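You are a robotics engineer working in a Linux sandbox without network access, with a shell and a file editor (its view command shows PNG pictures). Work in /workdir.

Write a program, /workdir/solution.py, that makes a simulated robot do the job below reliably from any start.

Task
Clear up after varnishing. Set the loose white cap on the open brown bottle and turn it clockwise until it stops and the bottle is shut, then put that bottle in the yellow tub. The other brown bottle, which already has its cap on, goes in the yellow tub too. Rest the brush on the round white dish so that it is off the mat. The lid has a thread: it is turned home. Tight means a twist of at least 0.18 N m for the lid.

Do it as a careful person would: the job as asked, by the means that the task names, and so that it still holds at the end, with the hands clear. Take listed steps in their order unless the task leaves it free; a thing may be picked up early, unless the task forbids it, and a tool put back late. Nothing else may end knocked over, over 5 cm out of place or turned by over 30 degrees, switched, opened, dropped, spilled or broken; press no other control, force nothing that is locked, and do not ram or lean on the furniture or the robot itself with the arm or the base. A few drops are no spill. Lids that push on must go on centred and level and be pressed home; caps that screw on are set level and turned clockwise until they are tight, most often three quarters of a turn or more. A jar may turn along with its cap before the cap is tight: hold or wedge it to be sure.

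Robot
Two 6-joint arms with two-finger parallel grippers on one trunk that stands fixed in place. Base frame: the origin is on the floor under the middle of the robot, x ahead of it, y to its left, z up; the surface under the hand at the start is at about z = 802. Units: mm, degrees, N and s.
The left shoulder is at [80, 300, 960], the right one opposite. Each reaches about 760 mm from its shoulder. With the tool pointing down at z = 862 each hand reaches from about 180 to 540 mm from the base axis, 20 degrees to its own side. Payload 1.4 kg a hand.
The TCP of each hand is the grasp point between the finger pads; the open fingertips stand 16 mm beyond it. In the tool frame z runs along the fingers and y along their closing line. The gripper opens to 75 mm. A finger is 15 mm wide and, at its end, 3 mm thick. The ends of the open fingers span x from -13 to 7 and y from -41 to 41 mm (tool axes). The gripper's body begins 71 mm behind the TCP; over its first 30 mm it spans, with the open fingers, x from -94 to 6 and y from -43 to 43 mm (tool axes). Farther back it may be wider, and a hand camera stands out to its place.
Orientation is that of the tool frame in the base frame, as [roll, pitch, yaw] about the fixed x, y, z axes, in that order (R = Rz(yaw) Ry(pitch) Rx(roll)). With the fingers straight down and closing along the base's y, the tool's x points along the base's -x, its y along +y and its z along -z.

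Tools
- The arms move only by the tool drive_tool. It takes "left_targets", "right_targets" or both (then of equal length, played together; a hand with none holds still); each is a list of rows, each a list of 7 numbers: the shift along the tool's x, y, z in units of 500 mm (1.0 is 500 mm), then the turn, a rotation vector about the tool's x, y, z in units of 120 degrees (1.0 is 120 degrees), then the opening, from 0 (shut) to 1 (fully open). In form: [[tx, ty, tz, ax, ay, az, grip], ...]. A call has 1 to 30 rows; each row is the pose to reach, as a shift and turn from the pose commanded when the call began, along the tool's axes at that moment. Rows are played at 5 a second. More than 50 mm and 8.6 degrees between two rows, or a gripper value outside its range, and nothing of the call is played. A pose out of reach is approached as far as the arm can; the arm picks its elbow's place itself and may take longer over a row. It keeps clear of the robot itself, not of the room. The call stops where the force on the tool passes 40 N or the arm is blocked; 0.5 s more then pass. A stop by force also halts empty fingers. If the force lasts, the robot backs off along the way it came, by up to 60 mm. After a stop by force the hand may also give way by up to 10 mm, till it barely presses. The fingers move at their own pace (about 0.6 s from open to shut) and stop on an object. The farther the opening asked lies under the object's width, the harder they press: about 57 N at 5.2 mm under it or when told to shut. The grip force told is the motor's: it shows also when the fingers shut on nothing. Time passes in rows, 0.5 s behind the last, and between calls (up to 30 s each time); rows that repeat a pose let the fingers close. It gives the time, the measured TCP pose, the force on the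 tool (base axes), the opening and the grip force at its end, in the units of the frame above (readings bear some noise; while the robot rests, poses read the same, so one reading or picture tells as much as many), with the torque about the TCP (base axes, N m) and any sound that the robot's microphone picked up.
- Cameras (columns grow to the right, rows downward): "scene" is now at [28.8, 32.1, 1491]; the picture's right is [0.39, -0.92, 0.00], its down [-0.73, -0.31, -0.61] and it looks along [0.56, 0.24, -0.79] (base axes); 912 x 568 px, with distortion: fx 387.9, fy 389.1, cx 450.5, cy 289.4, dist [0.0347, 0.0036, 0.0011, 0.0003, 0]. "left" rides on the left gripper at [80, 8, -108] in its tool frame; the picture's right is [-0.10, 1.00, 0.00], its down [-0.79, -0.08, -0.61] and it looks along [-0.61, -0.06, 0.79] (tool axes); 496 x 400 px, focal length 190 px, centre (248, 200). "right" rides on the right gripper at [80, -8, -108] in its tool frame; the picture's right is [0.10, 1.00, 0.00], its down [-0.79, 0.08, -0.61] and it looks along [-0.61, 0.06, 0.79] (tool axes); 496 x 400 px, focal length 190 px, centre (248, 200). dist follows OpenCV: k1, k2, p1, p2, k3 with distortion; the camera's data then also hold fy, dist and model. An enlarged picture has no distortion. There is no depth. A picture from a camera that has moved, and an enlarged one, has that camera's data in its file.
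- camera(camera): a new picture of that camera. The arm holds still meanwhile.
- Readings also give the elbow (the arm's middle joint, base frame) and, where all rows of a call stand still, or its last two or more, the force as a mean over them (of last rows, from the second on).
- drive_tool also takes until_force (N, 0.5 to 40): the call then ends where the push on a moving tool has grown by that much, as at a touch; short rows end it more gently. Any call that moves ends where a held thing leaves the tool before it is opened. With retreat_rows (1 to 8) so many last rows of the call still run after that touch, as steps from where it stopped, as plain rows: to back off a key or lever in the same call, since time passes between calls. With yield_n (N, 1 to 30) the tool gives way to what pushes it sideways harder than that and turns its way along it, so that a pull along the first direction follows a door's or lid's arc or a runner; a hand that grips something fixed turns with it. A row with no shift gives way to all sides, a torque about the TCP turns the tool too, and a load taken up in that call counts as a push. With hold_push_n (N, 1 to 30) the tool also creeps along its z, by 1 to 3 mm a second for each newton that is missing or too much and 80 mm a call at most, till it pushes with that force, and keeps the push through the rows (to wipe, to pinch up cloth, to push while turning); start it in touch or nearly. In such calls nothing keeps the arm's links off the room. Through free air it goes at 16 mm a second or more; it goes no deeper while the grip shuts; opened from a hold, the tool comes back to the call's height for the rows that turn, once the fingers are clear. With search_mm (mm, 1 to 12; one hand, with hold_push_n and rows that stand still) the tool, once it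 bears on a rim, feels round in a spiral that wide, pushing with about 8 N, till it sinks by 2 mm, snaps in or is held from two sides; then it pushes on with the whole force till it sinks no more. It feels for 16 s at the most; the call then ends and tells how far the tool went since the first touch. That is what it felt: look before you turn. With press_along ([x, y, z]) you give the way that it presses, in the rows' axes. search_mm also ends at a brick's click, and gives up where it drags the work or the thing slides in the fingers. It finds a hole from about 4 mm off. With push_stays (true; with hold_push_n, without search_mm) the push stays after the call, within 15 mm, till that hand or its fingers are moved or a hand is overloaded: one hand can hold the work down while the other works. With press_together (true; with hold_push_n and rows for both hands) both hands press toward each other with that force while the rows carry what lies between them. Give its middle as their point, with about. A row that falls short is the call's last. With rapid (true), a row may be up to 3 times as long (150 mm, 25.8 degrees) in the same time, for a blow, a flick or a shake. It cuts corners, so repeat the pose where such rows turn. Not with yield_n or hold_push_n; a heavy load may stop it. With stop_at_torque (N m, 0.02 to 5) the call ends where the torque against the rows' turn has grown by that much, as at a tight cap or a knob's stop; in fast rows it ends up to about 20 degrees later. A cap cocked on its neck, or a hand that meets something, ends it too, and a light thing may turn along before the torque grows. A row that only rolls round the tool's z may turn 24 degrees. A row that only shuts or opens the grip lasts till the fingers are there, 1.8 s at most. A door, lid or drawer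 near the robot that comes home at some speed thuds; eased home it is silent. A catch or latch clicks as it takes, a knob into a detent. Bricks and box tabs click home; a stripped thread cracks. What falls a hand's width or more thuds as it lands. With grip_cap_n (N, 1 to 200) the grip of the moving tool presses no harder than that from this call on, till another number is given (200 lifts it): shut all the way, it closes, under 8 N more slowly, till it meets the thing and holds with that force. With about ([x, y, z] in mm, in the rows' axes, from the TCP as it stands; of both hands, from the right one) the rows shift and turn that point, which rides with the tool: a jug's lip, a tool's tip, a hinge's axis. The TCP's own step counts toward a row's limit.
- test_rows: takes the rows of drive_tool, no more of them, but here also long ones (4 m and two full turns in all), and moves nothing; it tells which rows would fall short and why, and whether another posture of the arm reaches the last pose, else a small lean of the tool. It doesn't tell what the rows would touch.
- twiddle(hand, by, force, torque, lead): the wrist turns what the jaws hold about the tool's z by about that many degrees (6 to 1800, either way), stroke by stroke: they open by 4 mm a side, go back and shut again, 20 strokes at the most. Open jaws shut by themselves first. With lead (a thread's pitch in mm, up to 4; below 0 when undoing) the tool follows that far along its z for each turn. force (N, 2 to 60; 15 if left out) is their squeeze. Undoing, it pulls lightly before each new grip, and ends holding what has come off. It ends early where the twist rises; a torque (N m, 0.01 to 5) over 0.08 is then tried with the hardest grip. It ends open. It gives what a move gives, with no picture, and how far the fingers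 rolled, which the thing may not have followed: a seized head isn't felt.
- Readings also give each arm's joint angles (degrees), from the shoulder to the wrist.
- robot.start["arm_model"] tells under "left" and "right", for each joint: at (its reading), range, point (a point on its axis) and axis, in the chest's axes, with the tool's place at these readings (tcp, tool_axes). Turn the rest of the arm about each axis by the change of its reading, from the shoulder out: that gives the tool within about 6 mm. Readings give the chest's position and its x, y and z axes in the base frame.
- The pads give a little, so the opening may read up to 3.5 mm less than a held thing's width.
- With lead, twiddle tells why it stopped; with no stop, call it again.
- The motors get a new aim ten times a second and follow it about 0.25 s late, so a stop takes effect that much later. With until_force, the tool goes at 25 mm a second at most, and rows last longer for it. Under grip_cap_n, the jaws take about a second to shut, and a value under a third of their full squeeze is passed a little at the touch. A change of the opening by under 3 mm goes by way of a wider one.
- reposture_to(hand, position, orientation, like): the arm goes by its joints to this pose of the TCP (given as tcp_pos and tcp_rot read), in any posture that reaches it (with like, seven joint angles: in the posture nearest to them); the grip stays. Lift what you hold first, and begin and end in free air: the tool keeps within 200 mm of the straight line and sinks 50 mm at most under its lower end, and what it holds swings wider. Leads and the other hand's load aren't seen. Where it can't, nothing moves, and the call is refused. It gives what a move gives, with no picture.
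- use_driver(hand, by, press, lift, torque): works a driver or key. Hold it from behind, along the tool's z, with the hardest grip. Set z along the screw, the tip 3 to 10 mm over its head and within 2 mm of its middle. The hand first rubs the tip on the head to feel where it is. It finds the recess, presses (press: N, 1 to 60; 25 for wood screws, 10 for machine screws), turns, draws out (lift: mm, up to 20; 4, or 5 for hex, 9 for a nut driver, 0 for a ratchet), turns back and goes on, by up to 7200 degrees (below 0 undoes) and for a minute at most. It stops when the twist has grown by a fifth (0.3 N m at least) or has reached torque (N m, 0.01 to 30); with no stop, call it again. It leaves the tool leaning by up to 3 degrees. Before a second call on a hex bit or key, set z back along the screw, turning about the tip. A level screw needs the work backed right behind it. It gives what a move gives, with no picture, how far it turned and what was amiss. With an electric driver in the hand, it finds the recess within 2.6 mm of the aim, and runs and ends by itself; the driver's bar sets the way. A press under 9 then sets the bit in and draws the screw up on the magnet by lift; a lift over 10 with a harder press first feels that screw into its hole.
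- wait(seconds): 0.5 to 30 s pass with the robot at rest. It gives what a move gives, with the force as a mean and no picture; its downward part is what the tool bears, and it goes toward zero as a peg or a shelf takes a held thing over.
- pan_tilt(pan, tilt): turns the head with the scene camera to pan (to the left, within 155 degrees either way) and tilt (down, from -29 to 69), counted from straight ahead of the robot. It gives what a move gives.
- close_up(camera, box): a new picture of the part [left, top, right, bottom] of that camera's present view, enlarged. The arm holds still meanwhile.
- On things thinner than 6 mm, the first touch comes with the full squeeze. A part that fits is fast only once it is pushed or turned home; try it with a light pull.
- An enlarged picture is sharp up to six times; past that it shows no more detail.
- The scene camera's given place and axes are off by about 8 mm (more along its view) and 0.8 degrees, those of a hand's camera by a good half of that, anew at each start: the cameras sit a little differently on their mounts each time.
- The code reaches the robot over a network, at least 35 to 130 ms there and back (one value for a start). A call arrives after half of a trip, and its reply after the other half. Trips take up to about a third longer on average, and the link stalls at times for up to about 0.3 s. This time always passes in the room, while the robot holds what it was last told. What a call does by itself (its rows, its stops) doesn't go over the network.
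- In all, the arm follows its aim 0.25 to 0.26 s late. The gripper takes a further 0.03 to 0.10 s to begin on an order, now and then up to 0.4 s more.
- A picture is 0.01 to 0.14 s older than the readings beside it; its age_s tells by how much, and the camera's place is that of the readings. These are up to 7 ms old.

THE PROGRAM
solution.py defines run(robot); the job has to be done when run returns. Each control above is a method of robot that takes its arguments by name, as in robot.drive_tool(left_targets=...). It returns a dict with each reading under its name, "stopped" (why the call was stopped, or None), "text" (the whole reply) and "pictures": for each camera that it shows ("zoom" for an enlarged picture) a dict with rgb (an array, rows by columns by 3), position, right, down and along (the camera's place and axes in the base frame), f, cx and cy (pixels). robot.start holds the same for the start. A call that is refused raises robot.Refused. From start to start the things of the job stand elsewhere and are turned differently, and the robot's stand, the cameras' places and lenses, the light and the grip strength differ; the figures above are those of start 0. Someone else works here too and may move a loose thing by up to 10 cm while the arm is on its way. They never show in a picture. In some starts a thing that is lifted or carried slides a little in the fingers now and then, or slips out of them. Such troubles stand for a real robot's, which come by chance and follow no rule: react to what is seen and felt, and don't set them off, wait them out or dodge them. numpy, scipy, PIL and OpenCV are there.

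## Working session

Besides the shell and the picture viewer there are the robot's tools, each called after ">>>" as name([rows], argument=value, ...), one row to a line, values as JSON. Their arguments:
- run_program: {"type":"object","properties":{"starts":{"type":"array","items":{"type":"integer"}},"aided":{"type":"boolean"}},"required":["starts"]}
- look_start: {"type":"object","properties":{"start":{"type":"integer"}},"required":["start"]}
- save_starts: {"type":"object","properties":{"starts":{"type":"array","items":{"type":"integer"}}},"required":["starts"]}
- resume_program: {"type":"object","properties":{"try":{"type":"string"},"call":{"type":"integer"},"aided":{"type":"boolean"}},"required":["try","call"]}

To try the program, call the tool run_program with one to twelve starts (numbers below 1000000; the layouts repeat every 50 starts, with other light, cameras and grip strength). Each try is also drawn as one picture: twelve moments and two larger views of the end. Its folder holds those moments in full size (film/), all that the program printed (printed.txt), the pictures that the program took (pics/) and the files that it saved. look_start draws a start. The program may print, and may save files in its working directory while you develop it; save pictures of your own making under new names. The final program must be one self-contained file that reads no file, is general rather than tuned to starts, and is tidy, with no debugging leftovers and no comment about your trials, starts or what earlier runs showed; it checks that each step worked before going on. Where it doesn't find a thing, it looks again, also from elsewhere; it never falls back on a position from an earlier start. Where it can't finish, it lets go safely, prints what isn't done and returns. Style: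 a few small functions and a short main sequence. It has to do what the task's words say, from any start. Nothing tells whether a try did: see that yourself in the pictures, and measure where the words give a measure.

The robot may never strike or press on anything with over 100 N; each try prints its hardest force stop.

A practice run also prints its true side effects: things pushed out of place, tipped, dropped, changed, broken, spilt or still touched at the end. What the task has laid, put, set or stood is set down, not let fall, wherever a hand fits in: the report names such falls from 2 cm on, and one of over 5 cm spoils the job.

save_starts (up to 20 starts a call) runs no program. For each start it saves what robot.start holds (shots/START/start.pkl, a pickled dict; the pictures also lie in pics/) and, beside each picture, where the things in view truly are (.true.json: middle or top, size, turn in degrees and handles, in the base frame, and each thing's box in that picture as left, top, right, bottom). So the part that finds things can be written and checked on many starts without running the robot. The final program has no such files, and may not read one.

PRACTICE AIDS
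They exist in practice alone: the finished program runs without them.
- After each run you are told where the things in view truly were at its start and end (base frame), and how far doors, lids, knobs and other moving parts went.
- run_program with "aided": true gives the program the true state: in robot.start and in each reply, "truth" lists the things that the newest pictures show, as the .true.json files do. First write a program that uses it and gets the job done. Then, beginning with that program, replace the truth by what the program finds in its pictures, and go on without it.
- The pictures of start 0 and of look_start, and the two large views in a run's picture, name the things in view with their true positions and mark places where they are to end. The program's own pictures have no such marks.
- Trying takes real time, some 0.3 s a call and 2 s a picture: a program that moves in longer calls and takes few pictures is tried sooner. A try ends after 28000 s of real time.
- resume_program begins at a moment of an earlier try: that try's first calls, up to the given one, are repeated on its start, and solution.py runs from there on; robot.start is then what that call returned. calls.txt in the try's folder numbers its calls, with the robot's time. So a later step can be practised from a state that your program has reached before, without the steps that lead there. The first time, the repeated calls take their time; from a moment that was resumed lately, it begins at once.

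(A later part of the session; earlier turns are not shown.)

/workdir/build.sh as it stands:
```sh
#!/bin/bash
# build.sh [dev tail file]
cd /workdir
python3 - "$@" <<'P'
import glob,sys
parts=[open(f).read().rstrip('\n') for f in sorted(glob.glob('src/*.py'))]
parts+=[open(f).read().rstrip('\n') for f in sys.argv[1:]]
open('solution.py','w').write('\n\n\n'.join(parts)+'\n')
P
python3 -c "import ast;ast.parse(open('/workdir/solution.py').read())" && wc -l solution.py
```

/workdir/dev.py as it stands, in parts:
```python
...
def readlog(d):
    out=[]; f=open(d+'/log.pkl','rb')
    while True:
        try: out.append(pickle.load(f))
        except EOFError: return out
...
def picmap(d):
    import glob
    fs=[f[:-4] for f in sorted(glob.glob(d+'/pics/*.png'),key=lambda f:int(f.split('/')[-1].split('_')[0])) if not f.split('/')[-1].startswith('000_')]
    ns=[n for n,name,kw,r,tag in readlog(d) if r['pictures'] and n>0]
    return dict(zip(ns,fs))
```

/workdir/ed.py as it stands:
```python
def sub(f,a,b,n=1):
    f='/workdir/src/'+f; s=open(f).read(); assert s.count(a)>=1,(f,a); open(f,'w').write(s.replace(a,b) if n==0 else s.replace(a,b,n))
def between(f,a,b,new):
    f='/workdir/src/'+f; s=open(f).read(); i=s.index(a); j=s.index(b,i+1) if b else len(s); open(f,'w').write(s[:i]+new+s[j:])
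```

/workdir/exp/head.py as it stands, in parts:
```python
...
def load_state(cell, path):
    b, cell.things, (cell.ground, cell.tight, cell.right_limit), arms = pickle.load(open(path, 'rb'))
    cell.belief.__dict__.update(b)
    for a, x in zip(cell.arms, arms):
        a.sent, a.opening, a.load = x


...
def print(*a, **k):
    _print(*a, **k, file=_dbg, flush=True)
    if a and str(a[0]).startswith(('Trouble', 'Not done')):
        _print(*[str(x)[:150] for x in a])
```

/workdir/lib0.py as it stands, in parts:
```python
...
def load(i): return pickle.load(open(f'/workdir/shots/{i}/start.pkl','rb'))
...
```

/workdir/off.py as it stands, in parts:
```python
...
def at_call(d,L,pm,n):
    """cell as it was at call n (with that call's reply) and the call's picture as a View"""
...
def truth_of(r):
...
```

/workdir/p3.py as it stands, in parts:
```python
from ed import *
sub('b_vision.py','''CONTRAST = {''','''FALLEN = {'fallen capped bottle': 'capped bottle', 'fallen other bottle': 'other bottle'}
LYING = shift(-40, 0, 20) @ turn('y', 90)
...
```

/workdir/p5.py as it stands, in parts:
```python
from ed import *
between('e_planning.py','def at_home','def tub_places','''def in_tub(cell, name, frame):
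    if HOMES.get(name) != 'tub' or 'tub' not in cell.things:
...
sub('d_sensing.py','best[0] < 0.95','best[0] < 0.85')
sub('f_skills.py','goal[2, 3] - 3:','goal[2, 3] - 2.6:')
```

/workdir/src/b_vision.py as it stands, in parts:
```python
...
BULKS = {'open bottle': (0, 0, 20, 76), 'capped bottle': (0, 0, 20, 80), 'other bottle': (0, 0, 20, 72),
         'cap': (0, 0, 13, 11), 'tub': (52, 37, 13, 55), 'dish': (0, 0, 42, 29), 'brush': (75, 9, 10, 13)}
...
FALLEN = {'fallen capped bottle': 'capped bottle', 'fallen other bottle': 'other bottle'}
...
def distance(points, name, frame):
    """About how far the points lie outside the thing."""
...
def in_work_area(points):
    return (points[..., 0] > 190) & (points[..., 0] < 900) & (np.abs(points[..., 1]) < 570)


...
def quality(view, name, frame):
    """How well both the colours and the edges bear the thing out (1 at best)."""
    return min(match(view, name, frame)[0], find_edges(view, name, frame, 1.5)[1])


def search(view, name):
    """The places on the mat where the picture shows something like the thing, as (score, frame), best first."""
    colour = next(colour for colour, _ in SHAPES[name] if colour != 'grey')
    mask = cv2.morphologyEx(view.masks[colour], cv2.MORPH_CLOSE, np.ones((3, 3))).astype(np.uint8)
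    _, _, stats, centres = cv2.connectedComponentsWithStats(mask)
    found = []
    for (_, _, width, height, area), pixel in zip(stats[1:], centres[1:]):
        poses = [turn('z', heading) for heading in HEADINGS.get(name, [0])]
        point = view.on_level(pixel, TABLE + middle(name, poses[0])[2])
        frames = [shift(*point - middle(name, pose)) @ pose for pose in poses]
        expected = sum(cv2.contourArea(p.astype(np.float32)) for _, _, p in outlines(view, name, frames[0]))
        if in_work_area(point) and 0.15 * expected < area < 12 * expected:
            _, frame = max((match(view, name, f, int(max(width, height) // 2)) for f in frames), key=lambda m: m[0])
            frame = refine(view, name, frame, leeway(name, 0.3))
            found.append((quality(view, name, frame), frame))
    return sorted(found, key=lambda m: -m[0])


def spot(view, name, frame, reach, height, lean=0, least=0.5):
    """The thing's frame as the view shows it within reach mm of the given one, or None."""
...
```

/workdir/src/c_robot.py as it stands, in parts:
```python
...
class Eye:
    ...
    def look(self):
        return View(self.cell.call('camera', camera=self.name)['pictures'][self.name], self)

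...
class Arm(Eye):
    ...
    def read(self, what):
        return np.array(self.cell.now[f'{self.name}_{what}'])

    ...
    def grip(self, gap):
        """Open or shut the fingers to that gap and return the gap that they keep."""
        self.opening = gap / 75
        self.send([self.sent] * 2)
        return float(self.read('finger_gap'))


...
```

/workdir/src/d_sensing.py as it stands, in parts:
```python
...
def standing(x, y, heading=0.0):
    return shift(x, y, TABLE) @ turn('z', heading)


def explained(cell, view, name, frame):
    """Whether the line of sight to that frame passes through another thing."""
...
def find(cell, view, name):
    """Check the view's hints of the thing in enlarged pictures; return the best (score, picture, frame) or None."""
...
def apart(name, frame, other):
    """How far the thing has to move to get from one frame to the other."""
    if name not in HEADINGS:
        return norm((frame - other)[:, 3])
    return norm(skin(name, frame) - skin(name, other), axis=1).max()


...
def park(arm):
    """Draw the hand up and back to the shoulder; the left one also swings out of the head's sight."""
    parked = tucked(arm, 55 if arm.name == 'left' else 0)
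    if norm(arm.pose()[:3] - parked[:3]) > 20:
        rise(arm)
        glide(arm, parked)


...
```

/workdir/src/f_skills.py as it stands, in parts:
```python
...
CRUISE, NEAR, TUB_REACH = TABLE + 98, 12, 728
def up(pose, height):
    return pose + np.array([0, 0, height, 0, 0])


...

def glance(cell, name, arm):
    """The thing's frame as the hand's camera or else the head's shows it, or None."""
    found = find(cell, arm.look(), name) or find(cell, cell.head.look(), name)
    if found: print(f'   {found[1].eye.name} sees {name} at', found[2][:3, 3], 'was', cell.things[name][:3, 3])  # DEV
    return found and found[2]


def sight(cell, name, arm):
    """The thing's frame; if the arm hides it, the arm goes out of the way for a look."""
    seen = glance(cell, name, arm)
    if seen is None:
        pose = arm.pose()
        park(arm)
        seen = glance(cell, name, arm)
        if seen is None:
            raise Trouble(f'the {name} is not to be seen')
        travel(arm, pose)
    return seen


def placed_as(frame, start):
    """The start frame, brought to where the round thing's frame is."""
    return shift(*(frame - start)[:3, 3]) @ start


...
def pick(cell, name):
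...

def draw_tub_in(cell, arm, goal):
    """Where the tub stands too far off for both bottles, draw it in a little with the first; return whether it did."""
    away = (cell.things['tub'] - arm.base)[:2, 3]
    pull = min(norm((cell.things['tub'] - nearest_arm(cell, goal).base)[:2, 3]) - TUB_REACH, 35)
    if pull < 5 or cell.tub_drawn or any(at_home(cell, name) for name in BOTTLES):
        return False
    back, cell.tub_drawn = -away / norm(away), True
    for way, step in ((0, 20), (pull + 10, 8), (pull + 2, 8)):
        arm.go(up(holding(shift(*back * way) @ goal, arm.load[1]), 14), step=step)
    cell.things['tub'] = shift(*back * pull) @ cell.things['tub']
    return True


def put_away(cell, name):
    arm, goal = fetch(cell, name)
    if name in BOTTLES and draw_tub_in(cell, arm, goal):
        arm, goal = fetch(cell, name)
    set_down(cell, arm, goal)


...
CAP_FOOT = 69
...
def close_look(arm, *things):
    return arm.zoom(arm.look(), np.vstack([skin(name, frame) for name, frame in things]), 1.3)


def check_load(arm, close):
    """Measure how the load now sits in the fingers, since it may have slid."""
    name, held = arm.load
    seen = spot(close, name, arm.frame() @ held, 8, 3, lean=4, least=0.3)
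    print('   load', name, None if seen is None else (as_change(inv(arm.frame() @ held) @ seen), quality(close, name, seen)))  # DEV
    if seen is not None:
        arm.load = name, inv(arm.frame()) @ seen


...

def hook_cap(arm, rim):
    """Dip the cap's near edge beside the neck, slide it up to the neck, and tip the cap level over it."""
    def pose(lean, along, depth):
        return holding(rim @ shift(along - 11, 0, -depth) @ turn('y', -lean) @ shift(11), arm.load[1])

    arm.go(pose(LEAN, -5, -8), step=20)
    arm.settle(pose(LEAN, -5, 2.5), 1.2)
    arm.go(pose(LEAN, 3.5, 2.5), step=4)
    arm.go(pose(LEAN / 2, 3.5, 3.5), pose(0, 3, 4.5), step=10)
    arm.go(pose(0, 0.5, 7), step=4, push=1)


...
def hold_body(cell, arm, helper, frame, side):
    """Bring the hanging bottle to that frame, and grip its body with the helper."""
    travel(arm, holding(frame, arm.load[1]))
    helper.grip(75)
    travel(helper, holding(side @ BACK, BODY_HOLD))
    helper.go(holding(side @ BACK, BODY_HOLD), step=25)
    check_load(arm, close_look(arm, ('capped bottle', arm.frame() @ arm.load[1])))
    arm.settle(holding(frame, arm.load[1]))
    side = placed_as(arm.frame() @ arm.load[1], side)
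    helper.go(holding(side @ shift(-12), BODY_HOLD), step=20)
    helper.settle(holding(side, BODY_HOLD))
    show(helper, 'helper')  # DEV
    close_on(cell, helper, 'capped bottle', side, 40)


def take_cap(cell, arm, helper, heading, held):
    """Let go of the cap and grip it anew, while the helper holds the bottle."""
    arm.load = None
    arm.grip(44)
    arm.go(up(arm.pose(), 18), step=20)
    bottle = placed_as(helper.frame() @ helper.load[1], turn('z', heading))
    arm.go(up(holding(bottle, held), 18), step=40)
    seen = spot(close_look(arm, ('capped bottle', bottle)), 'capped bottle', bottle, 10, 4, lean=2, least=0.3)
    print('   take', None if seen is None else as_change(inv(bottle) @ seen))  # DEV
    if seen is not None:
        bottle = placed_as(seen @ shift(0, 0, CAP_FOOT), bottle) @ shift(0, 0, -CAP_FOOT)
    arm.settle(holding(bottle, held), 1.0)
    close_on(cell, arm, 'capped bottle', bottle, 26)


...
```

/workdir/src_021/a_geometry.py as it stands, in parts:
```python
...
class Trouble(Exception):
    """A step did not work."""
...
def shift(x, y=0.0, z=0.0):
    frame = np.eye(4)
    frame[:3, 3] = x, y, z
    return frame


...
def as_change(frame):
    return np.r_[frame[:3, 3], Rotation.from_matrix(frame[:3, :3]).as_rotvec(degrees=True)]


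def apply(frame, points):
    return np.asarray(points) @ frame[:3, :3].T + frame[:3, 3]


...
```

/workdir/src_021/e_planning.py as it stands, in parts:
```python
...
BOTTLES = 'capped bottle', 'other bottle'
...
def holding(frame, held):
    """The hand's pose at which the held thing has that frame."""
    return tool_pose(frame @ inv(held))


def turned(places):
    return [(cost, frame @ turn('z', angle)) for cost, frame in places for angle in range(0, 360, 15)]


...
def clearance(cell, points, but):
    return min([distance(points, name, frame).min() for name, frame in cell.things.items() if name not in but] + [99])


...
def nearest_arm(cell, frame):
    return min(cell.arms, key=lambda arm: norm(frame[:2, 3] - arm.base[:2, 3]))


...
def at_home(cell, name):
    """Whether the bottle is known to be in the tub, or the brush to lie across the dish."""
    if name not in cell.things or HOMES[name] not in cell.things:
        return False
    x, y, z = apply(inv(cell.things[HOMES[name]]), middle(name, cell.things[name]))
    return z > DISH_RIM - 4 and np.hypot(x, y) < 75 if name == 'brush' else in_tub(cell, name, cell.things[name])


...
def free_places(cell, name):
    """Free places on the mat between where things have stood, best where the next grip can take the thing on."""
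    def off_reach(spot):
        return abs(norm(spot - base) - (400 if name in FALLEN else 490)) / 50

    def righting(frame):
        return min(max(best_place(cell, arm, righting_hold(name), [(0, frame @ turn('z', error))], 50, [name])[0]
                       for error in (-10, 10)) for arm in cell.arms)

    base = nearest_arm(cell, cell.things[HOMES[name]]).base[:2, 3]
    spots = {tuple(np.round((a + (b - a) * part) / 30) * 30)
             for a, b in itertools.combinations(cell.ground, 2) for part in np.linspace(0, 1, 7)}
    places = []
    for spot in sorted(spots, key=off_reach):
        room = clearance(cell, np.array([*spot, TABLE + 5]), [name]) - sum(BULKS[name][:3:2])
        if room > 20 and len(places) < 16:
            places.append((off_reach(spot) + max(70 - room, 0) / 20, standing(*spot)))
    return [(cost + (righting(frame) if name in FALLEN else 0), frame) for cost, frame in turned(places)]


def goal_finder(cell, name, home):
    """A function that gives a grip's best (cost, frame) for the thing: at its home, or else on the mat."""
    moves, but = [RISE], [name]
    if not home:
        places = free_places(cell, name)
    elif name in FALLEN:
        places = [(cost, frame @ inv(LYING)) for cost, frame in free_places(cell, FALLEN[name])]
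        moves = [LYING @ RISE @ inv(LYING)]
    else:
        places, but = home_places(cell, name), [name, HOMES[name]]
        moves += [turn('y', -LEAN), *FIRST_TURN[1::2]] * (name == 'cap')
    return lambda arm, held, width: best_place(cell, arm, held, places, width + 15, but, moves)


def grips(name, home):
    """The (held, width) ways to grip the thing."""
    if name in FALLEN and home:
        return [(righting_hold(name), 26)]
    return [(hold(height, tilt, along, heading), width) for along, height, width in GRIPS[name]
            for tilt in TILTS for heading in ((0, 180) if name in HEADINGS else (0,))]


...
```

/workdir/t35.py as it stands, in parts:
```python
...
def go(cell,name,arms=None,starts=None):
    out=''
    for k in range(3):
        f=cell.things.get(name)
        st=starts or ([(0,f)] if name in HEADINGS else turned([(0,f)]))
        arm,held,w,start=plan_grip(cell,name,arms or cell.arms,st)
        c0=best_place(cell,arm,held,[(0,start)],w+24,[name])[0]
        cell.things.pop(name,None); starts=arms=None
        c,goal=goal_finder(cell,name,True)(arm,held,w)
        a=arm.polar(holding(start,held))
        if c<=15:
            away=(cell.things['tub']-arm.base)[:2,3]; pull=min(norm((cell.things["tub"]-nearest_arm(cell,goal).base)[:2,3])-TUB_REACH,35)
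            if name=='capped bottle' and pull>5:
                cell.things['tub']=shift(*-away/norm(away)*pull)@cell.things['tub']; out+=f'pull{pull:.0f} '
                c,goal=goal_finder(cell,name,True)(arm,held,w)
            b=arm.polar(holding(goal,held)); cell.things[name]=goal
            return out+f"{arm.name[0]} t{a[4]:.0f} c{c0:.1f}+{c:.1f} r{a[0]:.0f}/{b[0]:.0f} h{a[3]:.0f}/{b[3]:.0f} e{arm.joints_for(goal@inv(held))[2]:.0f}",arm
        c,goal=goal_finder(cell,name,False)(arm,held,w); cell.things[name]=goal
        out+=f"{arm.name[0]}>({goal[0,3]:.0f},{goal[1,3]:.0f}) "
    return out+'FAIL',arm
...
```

```bash
cd /workdir && grep -n -B4 "left sees dish at .845" runs/021_start15/dbg.txt; cat runs/02[01]_*/dbg.txt | grep "credit 0 " | awk '{k=$1=="scene"?"head":"hand"; for(i=1;i<=NF;i++) if($i=="score") s=$(i+1); if (s>0.45 && s<0.8) print k,$0}' | sort -k3,3 -k1,1 | cut -c1-110; cat > t54.py <<'E'
exec(open('off.py').read())
import glob
# false candidates for the cap in the plain views
res=[]
for d in sorted(glob.glob('runs/021_*')):
    L=dev.readlog(d); pm=dev.picmap(d)
    ns=[n for n,nm,kw,r,tag in L[1:] if nm=='camera' and len(tag['things'])>=4]
    for n in ns[:22]:
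        cell,view=at_call(d,L,pm,n); T=truth_of(L[n][3])
        for score,frame in search(view,'cap'):
            real='cap' in T and norm(frame[:2,3]-T['cap']['centre'][:2])<30
            if score>.35 and not explained(cell,view,'cap',frame): res.append((real,round(score,2),d[5:],n,L[n][2]['camera'],frame[:2,3].round()))
print('real',np.percentile([r[1] for r in res if r[0]],[0,5,25,50]))
for r in sorted([r for r in res if not r[0]],key=lambda r:-r[1])[:25]: print(r)
E
python3 t54.py
```

```text
565-      left dish credit 0.2 score 0.51 z -2.8 [616.77 266.18]
566-      left dish credit 0 score 0.62 z 0.4 [835.77 253.78]
567-      left dish credit 0 score 0.31 z -2.0 [617.18 266.62]
568-      left dish credit 0 score 0.14 z -7.8 [ 905.86 -128.81]
569:   left sees dish at [845.86 256.26 800.99] was [614.77 263.66 800.98]
hand       left brush credit 0 score 0.46 z -0.3 [267.   218.47]
hand       left brush credit 0 score 0.51 z 1.6 [389.05 371.38]
hand       left brush credit 0 score 0.52 z 1.1 [387.8  363.55]
hand       left brush credit 0 score 0.54 z 1.9 [497.56 259.4 ]
hand       left brush credit 0 score 0.61 z -0.2 [415.25 136.38]
hand       left brush credit 0 score 0.63 z -3.0 [420.56 237.23]
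hand       left brush credit 0 score 0.67 z 0.4 [373.44 202.03]
hand       left brush credit 0 score 0.77 z -6.3 [416.46 235.91]
head       scene brush credit 0 score 0.70 z 2.8 [342.93  -6.26]
head       scene brush credit 0 score 0.71 z 7.2 [478.84 214.1 ]
head       scene brush credit 0 score 0.72 z -10.7 [464.6  316.98]
head       scene brush credit 0 score 0.72 z -7.2 [496.19 273.35]
head       scene brush credit 0 score 0.75 z 8.4 [414.31 189.67]
head       scene brush credit 0 score 0.75 z 9.1 [384.46 200.55]
head       scene brush credit 0 score 0.76 z 4.5 [387.29 343.04]
head       scene brush credit 0 score 0.79 z -10.6 [492.51 270.08]
hand       left cap credit 0 score 0.46 z -0.2 [ 634.94 -209.43]
hand       left cap credit 0 score 0.46 z 0.8 [ 662.85 -368.31]
hand       left cap credit 0 score 0.46 z 2.1 [186.73 180.66]
hand       left cap credit 0 score 0.46 z 2.3 [ 594.99 -378.15]
hand       left cap credit 0 score 0.48 z -0.4 [ 677.98 -210.35]
hand       left cap credit 0 score 0.48 z 0.1 [ 901.87 -686.64]
hand       left cap credit 0 score 0.50 z 2.5 [ 744.55 -675.88]
hand       left cap credit 0 score 0.52 z 2.1 [ 438.05 -619.18]
hand       left cap credit 0 score 0.54 z -0.5 [ 584.46 -368.12]
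hand       left cap credit 0 score 0.54 z -0.8 [ 923.6  -692.93]
hand       left cap credit 0 score 0.54 z 0.8 [ 573.82 -419.72]
hand       left cap credit 0 score 0.55 z 1.3 [ 589.42 -374.89]
hand       left cap credit 0 score 0.59 z -3.1 [ 543.53 -682.47]
hand       left cap credit 0 score 0.62 z 1.1 [ 568.06 -661.56]
hand       right cap credit 0 score 0.48 z -1.0 [ 528.22 -118.99]
hand       right cap credit 0 score 0.48 z 2.0 [202.83 126.66]
hand       right cap credit 0 score 0.50 z -1.1 [ 577.13 -295.66]
hand       right cap credit 0 score 0.52 z -1.7 [ 632.64 -220.35]
hand       right cap credit 0 score 0.57 z 0.1 [ 680.17 -211.22]
hand       right cap credit 0 score 0.57 z 2.3 [ 655.1  -371.09]
hand       right cap credit 0 score 0.60 z -3.4 [ 583.32 -290.95]
hand       right cap credit 0 score 0.61 z -0.8 [ 569.79 -400.57]
hand       right cap credit 0 score 0.62 z 0.5 [ 597.77 -373.27]
hand       right cap credit 0 score 0.70 z -2.5 [ 681.14 -210.72]
head       scene cap credit 0 score 0.46 z 0.1 [ 686.09 -211.76]
head       scene cap credit 0 score 0.46 z 7.7 [ 325.13 -453.78]
head       scene cap credit 0 score 0.48 z -3.6 [ 312.25 -516.41]
head       scene cap credit 0 score 0.48 z -3.8 [ 304.93 -520.18]
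head       scene cap credit 0 score 0.48 z 3.8 [ 310.02 -354.3 ]
head       scene cap credit 0 score 0.50 z -0.3 [ 629.   -202.24]
head       scene cap credit 0 score 0.50 z -0.4 [ 680.63 -216.41]
head       scene cap credit 0 score 0.50 z -0.5 [ 573.19 -376.32]
head       scene cap credit 0 score 0.50 z -0.7 [ 635.31 -356.7 ]
head       scene cap credit 0 score 0.50 z -0.7 [ 644.71 -208.61]
head       scene cap credit 0 score 0.50 z -0.8 [ 645.07 -211.88]
head       scene cap credit 0 score 0.50 z 0.0 [ 576.47 -290.95]
head       scene cap credit 0 score 0.52 z -0.2 [ 640.28 -210.44]
head       scene cap credit 0 score 0.52 z 0.1 [ 576.44 -300.45]
head       scene cap credit 0 score 0.66 z -4.7 [ 648.23 -209.42]
head       scene cap credit 0 score 0.68 z -4.1 [ 626.57 -351.2 ]
head       scene cap credit 0 score 0.68 z -4.2 [ 647.73 -368.23]
head       scene cap credit 0 score 0.68 z -4.9 [ 647.04 -369.3 ]
head       scene cap credit 0 score 0.72 z -3.9 [ 586.03 -242.12]
head       scene cap credit 0 score 0.72 z -4.2 [ 583.83 -241.39]
head       scene cap credit 0 score 0.77 z -3.3 [ 577.72 -240.38]
head       scene cap credit 0 score 0.77 z -3.8 [ 635.31 -166.69]
head       scene cap credit 0 score 0.77 z -4.1 [ 573.7  -216.52]
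head       scene cap credit 0 score 0.78 z -5.2 [ 534.53 -387.24]
head       scene cap credit 0 score 0.78 z -5.5 [ 534.34 -387.42]
head       scene cap credit 0 score 0.79 z -1.8 [ 587.9  -152.29]
head       scene cap credit 0 score 0.79 z -4.0 [ 521.46 -132.7 ]
head       scene cap credit 0 score 0.79 z -4.4 [ 621.99 -209.67]
hand       left capped bottle credit 0 score 0.52 z 1.2 [416.   -64.34]
head       scene capped bottle credit 0 score 0.47 z -3.4 [739.1  124.75]
head       scene capped bottle credit 0 score 0.48 z -4.7 [737.61 124.32]
head       scene capped bottle credit 0 score 0.48 z -4.7 [737.79 124.12]
head       scene capped bottle credit 0 score 0.50 z -4.2 [ 726.83 -139.  ]
head       scene capped bottle credit 0 score 0.50 z -4.3 [ 726.86 -138.96]
head       scene capped bottle credit 0 score 0.50 z -4.4 [ 726.83 -138.97]
head       scene capped bottle credit 0 score 0.50 z -4.6 [ 726.83 -138.97]
head       scene capped bottle credit 0 score 0.50 z -4.6 [ 726.84 -138.93]
head       scene capped bottle credit 0 score 0.50 z -4.8 [ 726.88 -138.94]
head       scene capped bottle credit 0 score 0.50 z -4.9 [ 726.84 -138.91]
head       scene capped bottle credit 0 score 0.51 z -5.4 [685.45  -0.27]
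head       scene capped bottle credit 0 score 0.51 z -5.4 [685.6   -0.28]
head       scene capped bottle credit 0 score 0.51 z -5.5 [685.39  -0.29]
head       scene capped bottle credit 0 score 0.51 z -5.6 [ 617.02 -162.68]
head       scene capped bottle credit 0 score 0.51 z -6.1 [ 617.15 -162.74]
head       scene capped bottle credit 0 score 0.52 z -5.4 [606.32  47.19]
head       scene capped bottle credit 0 score 0.52 z -5.6 [ 617.   -162.66]
head       scene capped bottle credit 0 score 0.52 z -5.8 [ 617.08 -162.65]
head       scene capped bottle credit 0 score 0.52 z -5.8 [516.55  33.71]
head       scene capped bottle credit 0 score 0.53 z -4.2 [616.02  23.66]
head       scene capped bottle credit 0 score 0.53 z -5.4 [ 617.01 -162.64]
head       scene capped bottle credit 0 score 0.53 z -5.4 [516.59  33.71]
head       scene capped bottle credit 0 score 0.53 z -5.5 [ 617.01 -162.65]
head       scene capped bottle credit 0 score 0.53 z -5.5 [516.48  33.72]
head       scene capped bottle credit 0 score 0.53 z -5.5 [650.09 -48.19]
head       scene capped bottle credit 0 score 0.53 z -6.0 [ 617.03 -162.65]
head       scene capped bottle credit 0 score 0.53 z -6.1 [547.58  64.08]
head       scene capped bottle credit 0 score 0.54 z -5.2 [650.09 -48.22]
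head       scene capped bottle credit 0 score 0.54 z -5.7 [650.06 -48.23]
hand       left dish credit 0 score 0.46 z -2.0 [613.65 247.67]
hand       left dish credit 0 score 0.46 z -5.0 [832.14 257.38]
hand       left dish credit 0 score 0.48 z 4.9 [835.63 121.58]
hand       left dish credit 0 score 0.51 z 0.3 [692.38 219.19]
hand       left dish credit 0 score 0.52 z -0.3 [577.52 213.73]
hand       left dish credit 0 score 0.52 z -2.3 [707.12 274.17]
hand       left dish credit 0 score 0.52 z -2.4 [645.25 210.79]
hand       left dish credit 0 score 0.52 z -2.7 [645.21 210.81]
hand       left dish credit 0 score 0.54 z -1.9 [518.22  99.23]
hand       left dish credit 0 score 0.55 z -1.2 [688.72 310.52]
hand       left dish credit 0 score 0.62 z 0.4 [835.77 253.78]
head       scene dish credit 0 score 0.52 z -2.7 [642.79 206.6 ]
head       scene dish credit 0 score 0.55 z -3.9 [564.63 386.1 ]
head       scene dish credit 0 score 0.73 z -4.6 [614.87 263.56]
head       scene fallen other bottle credit 0 score 0.60 z 13.6 [713.66   2.17]
head       scene fallen other bottle credit 0 score 0.60 z 14.0 [713.9    2.03]
head       scene fallen other bottle credit 0 score 0.61 z 18.5 [ 651.98 -232.02]
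head       scene fallen other bottle credit 0 score 0.63 z 17.7 [ 651.85 -232.2 ]
head       scene open bottle credit 0 score 0.68 z -6.3 [ 472.37 -421.49]
head       scene open bottle credit 0 score 0.78 z 10.8 [ 439.91 -132.79]
hand       left other bottle credit 0 score 0.46 z 1.7 [491.36 -16.58]
hand       left other bottle credit 0 score 0.47 z 0.3 [525.03  80.88]
hand       left other bottle credit 0 score 0.49 z -0.2 [440.05  30.86]
hand       left other bottle credit 0 score 0.51 z -0.2 [436.76  21.31]
hand       left other bottle credit 0 score 0.54 z -0.0 [514.17  19.97]
hand       left other bottle credit 0 score 0.54 z 1.0 [450.27  89.44]
hand       right other bottle credit 0 score 0.46 z -5.8 [ 534.24 -131.02]
hand       right other bottle credit 0 score 0.46 z 0.1 [ 484.69 -126.56]
hand       right other bottle credit 0 score 0.49 z -5.6 [ 534.34 -130.6 ]
hand       right other bottle credit 0 score 0.50 z 1.1 [405.42 123.34]
hand       right other bottle credit 0 score 0.50 z 3.0 [409.07 156.12]
hand       right other bottle credit 0 score 0.54 z 0.5 [475.1  -16.73]
head       scene other bottle credit 0 score 0.46 z -2.6 [ 629.77 -226.34]
head       scene other bottle credit 0 score 0.46 z -2.9 [ 628.  -225.7]
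head       scene other bottle credit 0 score 0.47 z -1.3 [612.18  89.7 ]
head       scene other bottle credit 0 score 0.47 z -3.1 [ 627.31 -225.24]
head       scene other bottle credit 0 score 0.47 z -3.3 [ 627.53 -225.19]
head       scene other bottle credit 0 score 0.47 z -8.4 [429.57  26.35]
head       scene other bottle credit 0 score 0.48 z -1.5 [612.17  89.74]
head       scene other bottle credit 0 score 0.48 z -1.7 [775.1  178.59]
head       scene other bottle credit 0 score 0.48 z -2.5 [ 626.98 -225.14]
head       scene other bottle credit 0 score 0.49 z -1.4 [624.48   9.14]
head       scene other bottle credit 0 score 0.49 z -1.8 [774.93 178.41]
head       scene other bottle credit 0 score 0.49 z -2.2 [ 629.52 -226.33]
head       scene other bottle credit 0 score 0.49 z -2.6 [662.19   3.06]
head       scene other bottle credit 0 score 0.50 z -0.6 [700.65  74.6 ]
head       scene other bottle credit 0 score 0.50 z -2.4 [624.51   9.14]
head       scene other bottle credit 0 score 0.50 z -2.5 [662.2    3.14]
head       scene other bottle credit 0 score 0.51 z -0.9 [700.61  74.59]
head       scene other bottle credit 0 score 0.51 z -1.4 [612.09  89.62]
head       scene other bottle credit 0 score 0.51 z -1.5 [ 690.79 -105.52]
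head       scene other bottle credit 0 score 0.52 z -2.4 [615.82  98.48]
head       scene other bottle credit 0 score 0.53 z -1.4 [615.87  98.51]
head       scene other bottle credit 0 score 0.53 z -2.8 [ 690.82 -105.53]
head       scene other bottle credit 0 score 0.55 z 1.8 [677.88  69.36]
hand       left tub credit 0 score 0.51 z -0.2 [531.85  72.35]
hand       left tub credit 0 score 0.53 z 1.4 [768.35  -1.42]
hand       left tub credit 0 score 0.54 z 0.3 [710.05  38.24]
hand       left tub credit 0 score 0.58 z 1.5 [640.55 -26.64]
hand       left tub credit 0 score 0.73 z 2.2 [720.07  38.77]
hand       right tub credit 0 score 0.47 z 0.3 [716.93 -24.82]
hand       right tub credit 0 score 0.49 z 1.1 [ 642.85 -184.69]
hand       right tub credit 0 score 0.54 z -1.0 [719.8   -7.83]
head       scene tub credit 0 score 0.54 z 0.5 [ 770.24 -135.53]
head       scene tub credit 0 score 0.54 z 2.1 [797.51 136.88]
head       scene tub credit 0 score 0.58 z 15.4 [765.43  48.53]
head       scene tub credit 0 score 0.67 z 13.2 [626.9   32.72]
head       scene tub credit 0 score 0.71 z -7.6 [704.39 -20.02]
head       scene tub credit 0 score 0.71 z 12.3 [710.51   9.73]
head       scene tub credit 0 score 0.73 z -1.1 [702.52 179.14]
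head       scene tub credit 0 score 0.75 z -22.1 [765.6  125.88]
head       scene tub credit 0 score 0.75 z 0.3 [739.45 -18.28]
head       scene tub credit 0 score 0.75 z 10.3 [654.28 -44.26]
head       scene tub credit 0 score 0.75 z 9.8 [ 656.45 -207.9 ]
head       scene tub credit 0 score 0.77 z 0.8 [739.04 -18.22]
head       scene tub credit 0 score 0.79 z 3.0 [ 690.01 -219.53]
head       scene tub credit 0 score 0.79 z 3.8 [622.13 129.85]
real [0.36 0.67 0.77 0.85]
(False, np.float64(0.95), '021_start24', 38, 'right', array([ 547., -383.]))
(False, np.float64(0.95), '021_start24', 38, 'right', array([ 547., -383.]))
(np.False_, np.float64(0.94), '021_start10', 26, 'left', array([ 557., -229.]))
(False, np.float64(0.91), '021_start39', 51, 'scene', array([ 647., -369.]))
(False, np.float64(0.91), '021_start39', 52, 'scene', array([ 647., -369.]))
(False, np.float64(0.89), '021_start15', 25, 'left', array([ 637., -219.]))
(np.False_, np.float64(0.88), '021_start3', 32, 'right', array([ 575., -258.]))
(False, np.float64(0.82), '021_start39', 38, 'right', array([ 631., -357.]))
(False, np.float64(0.81), '021_start20', 48, 'right', array([ 614., -378.]))
(np.False_, np.float64(0.79), '021_start11', 34, 'right', array([ 597., -233.]))
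(np.False_, np.float64(0.78), '021_start24', 98, 'right', array([749., 538.]))
(False, np.float64(0.77), '021_start15', 45, 'scene', array([ 644., -208.]))
(False, np.float64(0.75), '021_start15', 46, 'scene', array([ 644., -208.]))
(False, np.float64(0.74), '021_start13', 41, 'scene', array([ 640., -165.]))
(np.False_, np.float64(0.73), '021_start3', 146, 'scene', array([330.,  76.]))
(False, np.float64(0.72), '021_start13', 40, 'scene', array([ 640., -165.]))
(False, np.float64(0.72), '021_start15', 78, 'scene', array([ 637., -209.]))
(np.False_, np.float64(0.71), '021_start10', 20, 'left', array([389., 220.]))
(np.False_, np.float64(0.71), '021_start20', 28, 'left', array([ 586., -398.]))
(np.False_, np.float64(0.71), '021_start20', 43, 'right', array([238., 524.]))
(np.False_, np.float64(0.7), '021_start12', 65, 'right', array([288.,  90.]))
(np.False_, np.float64(0.7), '021_start20', 43, 'right', array([419., -36.]))
(np.False_, np.float64(0.7), '021_start3', 41, 'scene', array([330.,  76.]))
(False, np.float64(0.69), '021_start13', 20, 'left', array([ 592., -108.]))
(False, np.float64(0.69), '021_start24', 38, 'right', array([ 541., -590.]))
```

```bash
cd /workdir && python3 - <<'E'
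from ed import *
between('f_skills.py',"def glance(","def sight(",'''def glance(cell, name, arm):
    """The thing's frame as the hand's camera shows it about where it was, or else as the head's does, or None."""
    found = find(cell, arm.look(), name)
    if not found or apart(name, found[2], cell.things[name]) > 3 * NEAR:
        found = find(cell, cell.head.look(), name)
    if found: print(f'   {found[1].eye.name} sees {name} at', found[2][:3, 3], 'was', cell.things[name][:3, 3])  # DEV
    return found and found[2]


''')
sub('b_vision.py',"    return sorted(found, key=lambda m: -m[0])","    return sorted([(score, frame) for score, frame in found if in_work_area(frame[:3, 3])], key=lambda m: -m[0])")
between('e_planning.py',"    places = []\n    for spot in sorted","def goal_finder",'''    long, wide, radius, _ = BULKS[name]
    places = []
    for cost, frame in turned([(off_reach(spot), standing(*spot)) for spot in sorted(spots, key=off_reach)]):
        room = clearance(cell, apply(frame, np.linspace((-long, 0, 5), (long, 0, 5), 5)), [name]) - wide - radius
        if room > 20 and len(places) < 400:
            places.append((cost + max(70 - room, 0) / 20 + (righting(frame) if name in FALLEN else 0), frame))
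    return places


''')
between('f_skills.py',"def draw_tub_in","def put_away",'''def draw_tub_in(cell, arm, goal):
    """Where the tub stands too far off for both bottles, draw it in a little with the first; return whether it did."""
    tub = cell.things['tub']
    pull = min(norm((tub - nearest_arm(cell, tub).base)[:2, 3]) - TUB_REACH, 30)
    if pull < 5 or cell.tub_drawn or any(at_home(cell, name) for name in BOTTLES):
        return False
    back = (arm.base - tub)[:2, 3] / norm((arm.base - tub)[:2, 3])
    gap = next(way for way in range(99) if distance(apply(shift(*back * way) @ goal, [0, 0, 30]), 'tub', tub) < 19)
    cell.tub_drawn = True
    for way, step in ((0, 20), (gap + pull, 8), (gap + pull - 8, 8)):
        arm.go(up(holding(shift(*back * way) @ goal, arm.load[1]), 14), step=step)
    print('   pull', pull, 'gap', gap)  # DEV
    cell.things['tub'] = shift(*back * pull) @ tub
    return True


''')
between('f_skills.py',"def check_load(","def hook_cap",'''def check_load(arm, close, shape):
    """Measure how the load now sits in the fingers, since it may have slid; return whether it was seen."""
    name, held = arm.load
    seen = spot(close, shape, arm.frame() @ held, 8, 3, lean=4, least=0.35)
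    print('   load', name, None if seen is None else (as_change(inv(arm.frame() @ held) @ seen), quality(close, shape, seen)))  # DEV
    if seen is not None:
        arm.load = name, inv(arm.frame()) @ seen
    return seen is not None


def aim_cap(cell, arm):
    """Measure, in one enlarged picture, how the cap sits in the fingers and where the bottle stands."""
    bottle = cell.things['open bottle']
    close = close_look(arm, ('open bottle', bottle), ('cap', arm.frame() @ arm.load[1]))
    seen = check_load(arm, close, 'held cap')
    slid = min(norm(as_change(inv(held) @ arm.load[1]) / (8, 8, 4, 7, 7, 99)) for held, _ in grips('cap', True))
    print(f'   slid {slid:.2f}')  # DEV
    if not seen or slid > 1:
        raise Trouble('the cap sits badly in the fingers')
    bottle = spot(close, 'open bottle', bottle, 6, 3)
    if bottle is None:
        raise Trouble('the open bottle is not under the cap')
    print('   aim: bottle', (bottle - cell.things['open bottle'])[:3, 3])  # DEV
    cell.things['open bottle'] = bottle


''')
sub('f_skills.py',"check_load(arm, close_look(arm, ('capped bottle', arm.frame() @ arm.load[1])))","check_load(arm, close_look(arm, ('capped bottle', arm.frame() @ arm.load[1])), 'capped bottle')")
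sub('f_skills.py',"10, 4, lean=2, least=0.3)","10, 4, lean=2, least=0.4)")
sub('f_skills.py',"""        bottle = placed_as(seen @ shift(0, 0, CAP_FOOT), bottle) @ shift(0, 0, -CAP_FOOT)
""","""        bottle = placed_as(seen @ shift(0, 0, CAP_FOOT), bottle) @ shift(0, 0, -CAP_FOOT)
        helper.load = 'capped bottle', inv(helper.frame()) @ placed_as(bottle, helper.frame() @ helper.load[1])
""")
E
sed -i 's/-TUB_REACH,35)/-TUB_REACH,30)/' t35.py; time python3 t35.py $(seq 0 19) > o1.txt & python3 t35.py $(seq 20 39) > o2.txt; wait; cat o1.txt o2.txt
```

```text
0 r t44 c0.0+0.8 r554/538 h-3/38 e64 | meet 379,-215 h-75 | r t72 c3.5+2.2 r321/722 h0/-1 e37 | l t50 c1.0+0.5 r350/579 h55/-0 e72 | l t30 c1.8+1.1 r283/487 h44/32 e72 2s
1 r t44 c0.5+0.7 r611/523 h7/48 e62 | meet 379,-215 h-75 | r>(420,-30) pull19 l t72 c0.7+1.4 r481/698 h-33/6 e50 | l t65 c0.0+3.8 r551/706 h-1/0 e36 | l t37 c1.1+0.2 r403/542 h76/16 e66 8s
2 r t37 c0.0+0.6 r535/436 h-1/35 e90 | meet 379,-215 h-75 | r t72 c3.5+1.4 r321/710 h0/1 e45 | l t65 c0.7+1.9 r447/686 h44/0 e48 | l t44 c0.9+0.0 r391/567 h-57/6 e70 3s
3 r t37 c0.1+0.5 r548/457 h-4/38 e83 | meet 379,-215 h-75 | r t65 c2.5+1.9 r321/694 h0/-2 e43 | l t65 c0.1+1.1 r528/680 h7/-3 e51 | l t50 c3.5+1.4 r461/648 h-39/7 e43 3s
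4 r t44 c0.0+0.6 r496/516 h-6/49 e64 | meet 379,-215 h-75 | r t50 c0.9+1.4 r323/606 h0/-0 e60 | l t58 c1.0+2.2 r390/596 h-48/-33 e65 | l t44 c2.4+0.6 r296/599 h-78/0 e57 4s
5 r t10 c0.0+0.6 r422/316 h3/27 e95 | meet 379,-215 h-75 | r t44 c0.4+0.5 r324/555 h0/-5 e70 | l t37 c0.2+0.5 r393/512 h-2/-5 e75 | l t30 c1.0+0.1 r312/508 h60/3 e69 4s
6 r t37 c0.1+0.6 r515/491 h-16/45 e68 | meet 379,-215 h-75 | r t58 c1.6+0.6 r322/629 h0/-0 e63 | l t58 c0.0+0.6 r523/631 h-4/4 e63 | l t30 c0.1+0.1 r402/513 h-9/8 e67 3s
7 r t30 c0.0+0.9 r513/468 h5/41 e70 | meet 379,-215 h-75 | r t58 c1.6+1.4 r322/652 h0/-7 e52 | l t65 c0.5+1.8 r467/657 h-41/-17 e59 | l t44 c3.7+3.3 r310/640 h-90/6 e34 3s
8 r t30 c0.1+0.4 r498/457 h25/45 e72 | meet 379,-215 h-75 | r t58 c1.6+2.1 r322/644 h0/-4 e57 | r t65 c0.0+2.9 r534/670 h-5/17 e52 | l t37 c3.0+1.0 r343/570 h92/9 e56 3s
9 r t30 c0.2+0.5 r537/411 h-4/39 e88 | meet 379,-215 h-75 | r t58 c1.6+0.8 r322/640 h0/5 e59 | r t65 c0.3+0.7 r496/655 h27/12 e61 | l t37 c0.4+0.3 r395/560 h-2/5 e61 3s
10 r t20 c0.8+0.4 r477/395 h-55/45 e82 | meet 379,-215 h-75 | r t50 c0.9+0.7 r323/596 h0/-2 e64 | l t58 c0.5+0.6 r439/603 h39/-8 e73 | l t44 c1.7+0.1 r352/586 h15/-5 e62 4s
11 r t37 c0.5+1.4 r571/395 h22/33 e102 | meet 379,-215 h-75 | r t65 c2.5+1.5 r321/680 h0/3 e51 | l t65 c0.1+1.7 r520/691 h2/4 e45 | l t44 c0.3+0.1 r428/560 h17/16 e71 3s
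12 r t37 c0.0+0.4 r518/485 h-6/41 e72 | meet 379,-215 h-75 | r t58 c1.6+0.9 r322/633 h0/15 e59 | l t65 c0.3+0.8 r494/626 h23/-24 e68 | l t30 c0.7+0.1 r343/521 h-59/10 e64 4s
13 r t44 c0.0+0.6 r586/445 h1/44 e90 | meet 379,-215 h-75 | r>(420,-60) l t65 c0.2+0.5 r501/638 h-15/5 e69 | l t58 c0.1+1.2 r498/654 h-4/11 e51 | l t44 c3.0+1.3 r388/582 h89/16 e62 9s
14 r t37 c1.1+2.1 r520/414 h-52/4 e102 | meet 342,-197 h-85 | r t65 c3.0+2.1 r291/687 h0/-7 e46 | l t65 c0.3+2.6 r492/702 h22/-7 e37 | l t44 c0.6+0.7 r409/585 h11/9 e62 4s
15 r t44 c0.0+1.0 r578/422 h-9/37 e100 | meet 379,-215 h-75 | pull24 r t72 c3.5+1.3 r321/704 h0/2 e48 | l t65 c0.1+2.4 r522/701 h1/2 e39 | l t37 c0.2+0.2 r411/551 h13/4 e65 3s
16 r t37 c0.2+0.5 r539/465 h30/37 e81 | meet 379,-215 h-75 | r t50 c0.9+1.2 r323/623 h0/-1 e53 | l t44 c0.8+0.5 r356/562 h45/-8 e68 | l t30 c2.3+0.4 r334/442 h33/43 e84 4s
17 r t20 c0.6+0.7 r504/360 h-25/21 e94 | meet 379,-215 h-75 | r t65 c2.5+1.5 r321/679 h0/2 e51 | r t72 c2.4+4.8 r494/708 h34/21 e38 | l t44 c1.2+0.3 r407/594 h-73/8 e58 4s
18 r t37 c0.0+0.5 r508/474 h6/48 e72 | meet 379,-215 h-75 | r t50 c0.9+1.3 r323/619 h0/-8 e54 | l t58 c1.1+0.7 r378/609 h55/-15 e70 | l t20 c0.1+0.7 r362/463 h1/9 e70 4s
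19 r t37 c0.0+0.5 r540/452 h0/46 e80 | meet 379,-215 h-75 | pull14 r t72 c3.5+1.7 r321/710 h0/-3 e44 | l t65 c0.6+1.7 r456/689 h44/-4 e46 | l t44 c1.8+0.7 r336/608 h32/2 e53 3s
20 r t30 c0.7+2.5 r521/425 h-8/14 e89 | meet 379,-215 h-75 | r t58 c1.6+0.8 r322/639 h0/-2 e59 | r t65 c0.9+0.7 r429/657 h-39/-8 e61 | l t37 c0.1+0.0 r487/509 h-25/-5 e80 3s
21 r t10 c0.1+0.4 r441/358 h3/37 e84 | meet 379,-215 h-75 | r t50 c0.9+0.6 r323/595 h0/-4 e64 | l t58 c0.8+0.5 r407/611 h-50/3 e71 | l t44 c1.2+0.5 r345/596 h-71/1 e58 4s
22 r t20 c0.0+0.5 r471/410 h-6/42 e78 | meet 379,-215 h-75 | r t58 c1.6+0.7 r322/626 h0/-4 e64 | r t65 c0.7+1.3 r447/658 h-40/-25 e53 | l t44 c1.3+0.1 r354/584 h73/-6 e63 4s
23 r t20 c0.1+0.8 r477/337 h-5/43 e98 | meet 379,-215 h-75 | r t50 c0.9+0.7 r323/588 h0/7 e67 | r t58 c0.4+0.7 r448/613 h-39/-14 e68 | l t37 c1.1+0.1 r323/547 h-62/7 e66 4s
24 missing {'cap'}
25 r t30 c0.1+0.5 r526/404 h-4/35 e91 | meet 379,-215 h-75 | r t65 c2.5+1.9 r321/690 h0/-5 e45 | r t65 c0.3+2.7 r488/699 h-35/-10 e39 | l t37 c0.9+0.2 r497/461 h-64/15 e94 4s
26 r t44 c2.0+1.5 r524/453 h-20/15 e99 | meet 379,-215 h-75 | r t50 c0.9+1.0 r323/605 h0/5 e60 | r t65 c1.0+1.3 r419/637 h-50/26 e62 | r t44 c0.9+0.0 r490/549 h67/-7 e76 4s
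27 r t20 c0.1+0.7 r487/345 h-1/38 e96 | meet 379,-215 h-75 | r t50 c0.9+0.6 r323/597 h0/2 e64 | r t58 c0.1+0.6 r504/609 h-2/-4 e72 | l t44 c1.9+0.2 r316/592 h-57/6 e60 4s
28 r t20 c0.2+0.6 r468/368 h-0/33 e91 | meet 379,-215 h-75 | r t50 c0.9+1.2 r323/620 h0/-7 e54 | r t58 c0.7+0.5 r420/620 h41/-0 e68 | l t44 c1.0+0.2 r438/592 h71/2 e60 4s
29 r t44 c0.0+0.5 r568/491 h5/38 e80 | meet 379,-215 h-75 | r t65 c2.5+2.9 r321/691 h0/-2 e45 | l t58 c0.7+4.7 r412/653 h47/-7 e53 | l t44 c2.3+0.7 r437/584 h-62/9 e63 3s
30 r t20 c0.4+0.7 r468/356 h-13/32 e94 | meet 379,-215 h-75 | r t37 c0.1+1.2 r325/511 h0/-2 e75 | l t58 c0.0+1.3 r507/629 h2/-7 e63 | l t44 c0.9+0.0 r406/554 h65/8 e74 4s
31 r t44 c0.9+0.9 r603/453 h-29/33 e94 | meet 379,-215 h-75 | r t65 c2.5+1.6 r321/674 h0/-6 e53 | l t58 c0.0+1.1 r513/614 h-5/-3 e70 | l t37 c1.6+0.1 r398/544 h82/6 e67 3s
32 l t44 c0.3+0.5 r604/466 h-6/38 e88 | meet 379,215 h75 | l t44 c0.4+0.7 r324/568 h0/2 e65 | r t65 c0.0+1.0 r563/666 h-7/-4 e58 | l t30 c0.1+0.9 r413/507 h-1/20 e68 4s
33 r t20 c0.0+0.7 r474/343 h4/51 e95 | meet 379,-215 h-75 | r t72 c3.5+1.0 r321/694 h0/-5 e52 | l t58 c0.6+0.6 r433/613 h39/-4 e70 | l t10 c0.5+0.4 r324/415 h-64/-18 e71 4s
34 r t10 c0.0+1.0 r424/274 h7/53 e105 | meet 379,-215 h-60 | r t50 c0.9+0.7 r323/603 h0/-2 e62 | r t58 c0.7+0.5 r420/615 h-46/-9 e69 | l t37 c0.2+0.1 r414/553 h22/6 e64 5s
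35 r t30 c0.7+0.7 r353/389 h61/52 e90 | meet 379,-215 h-75 | r t44 c0.4+0.5 r324/547 h0/-7 e73 | l t44 c0.8+0.6 r347/566 h-55/-10 e66 | l t20 c1.0+0.1 r279/466 h37/6 e68 4s
36 r t44 c3.7+1.9 r517/400 h-25/34 e107 | meet 379,-215 h-75 | r t44 c0.4+0.7 r324/563 h0/-10 e67 | r t44 c0.1+0.7 r436/573 h5/-2 e64 | l t37 c0.5+0.0 r388/531 h47/5 e72 4s
37 r t10 c0.0+0.7 r413/304 h-5/40 e98 | meet 379,-215 h-75 | r t44 c0.4+0.7 r324/573 h0/4 e63 | l t44 c0.9+0.5 r344/561 h55/0 e69 | l t20 c2.2+0.1 r230/471 h-79/5 e67 4s
38 r t10 c0.5+0.4 r422/374 h-21/35 e79 | meet 379,-215 h-60 | r t30 c0.0+0.7 r326/466 h0/2 e79 | r t37 c0.1+0.8 r408/496 h2/25 e77 | l t10 c0.2+0.0 r297/417 h-6/-8 e71 5s
39 r t44 c1.4+1.2 r585/522 h21/28 e75 | meet 379,-215 h-75 | pull30 r t72 c3.5+1.4 r321/705 h0/5 e47 | r t72 c2.4+5.0 r493/723 h-37/10 e35 | l t37 c0.1+0.1 r436/550 h14/7 e65 3s
real	1m17.427s
user	1m15.917s
sys	0m0.165s
```

```bash
cd /workdir && grep STATE runs/021_start11/dbg.txt runs/021_start13/dbg.txt; cat > exp/e_fall.py <<'E'
def get_ready(cell):
    load_state(cell, '/workdir/runs/021_start11/stock1.pkl')
    arm = pick(cell, 'other bottle')
    pose = arm.pose()
    arm.go(pose + (-30, 20, -50, 0, -28), step=20)
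    arm.load = None
    arm.grip(60)
    park(arm)
    cell.things['other bottle'] = standing(*pose[:2])
E
./build.sh exp/head.py exp/e_fall.py
```

```text
runs/021_start11/dbg.txt:STATE stock0 after call 49
runs/021_start11/dbg.txt:STATE over after call 69
runs/021_start11/dbg.txt:STATE hanging after call 86
runs/021_start11/dbg.txt:STATE both after call 100
runs/021_start11/dbg.txt:STATE stock1 after call 169
runs/021_start11/dbg.txt:STATE stock2 after call 205
runs/021_start11/dbg.txt:STATE stock3 after call 242
runs/021_start13/dbg.txt:STATE stock0 after call 47
runs/021_start13/dbg.txt:STATE over after call 66
runs/021_start13/dbg.txt:STATE hanging after call 82
runs/021_start13/dbg.txt:STATE both after call 96
runs/021_start13/dbg.txt:STATE stock1 after call 201
runs/021_start13/dbg.txt:STATE stock2 after call 240
runs/021_start13/dbg.txt:STATE stock3 after call 284
1562 solution.py
```

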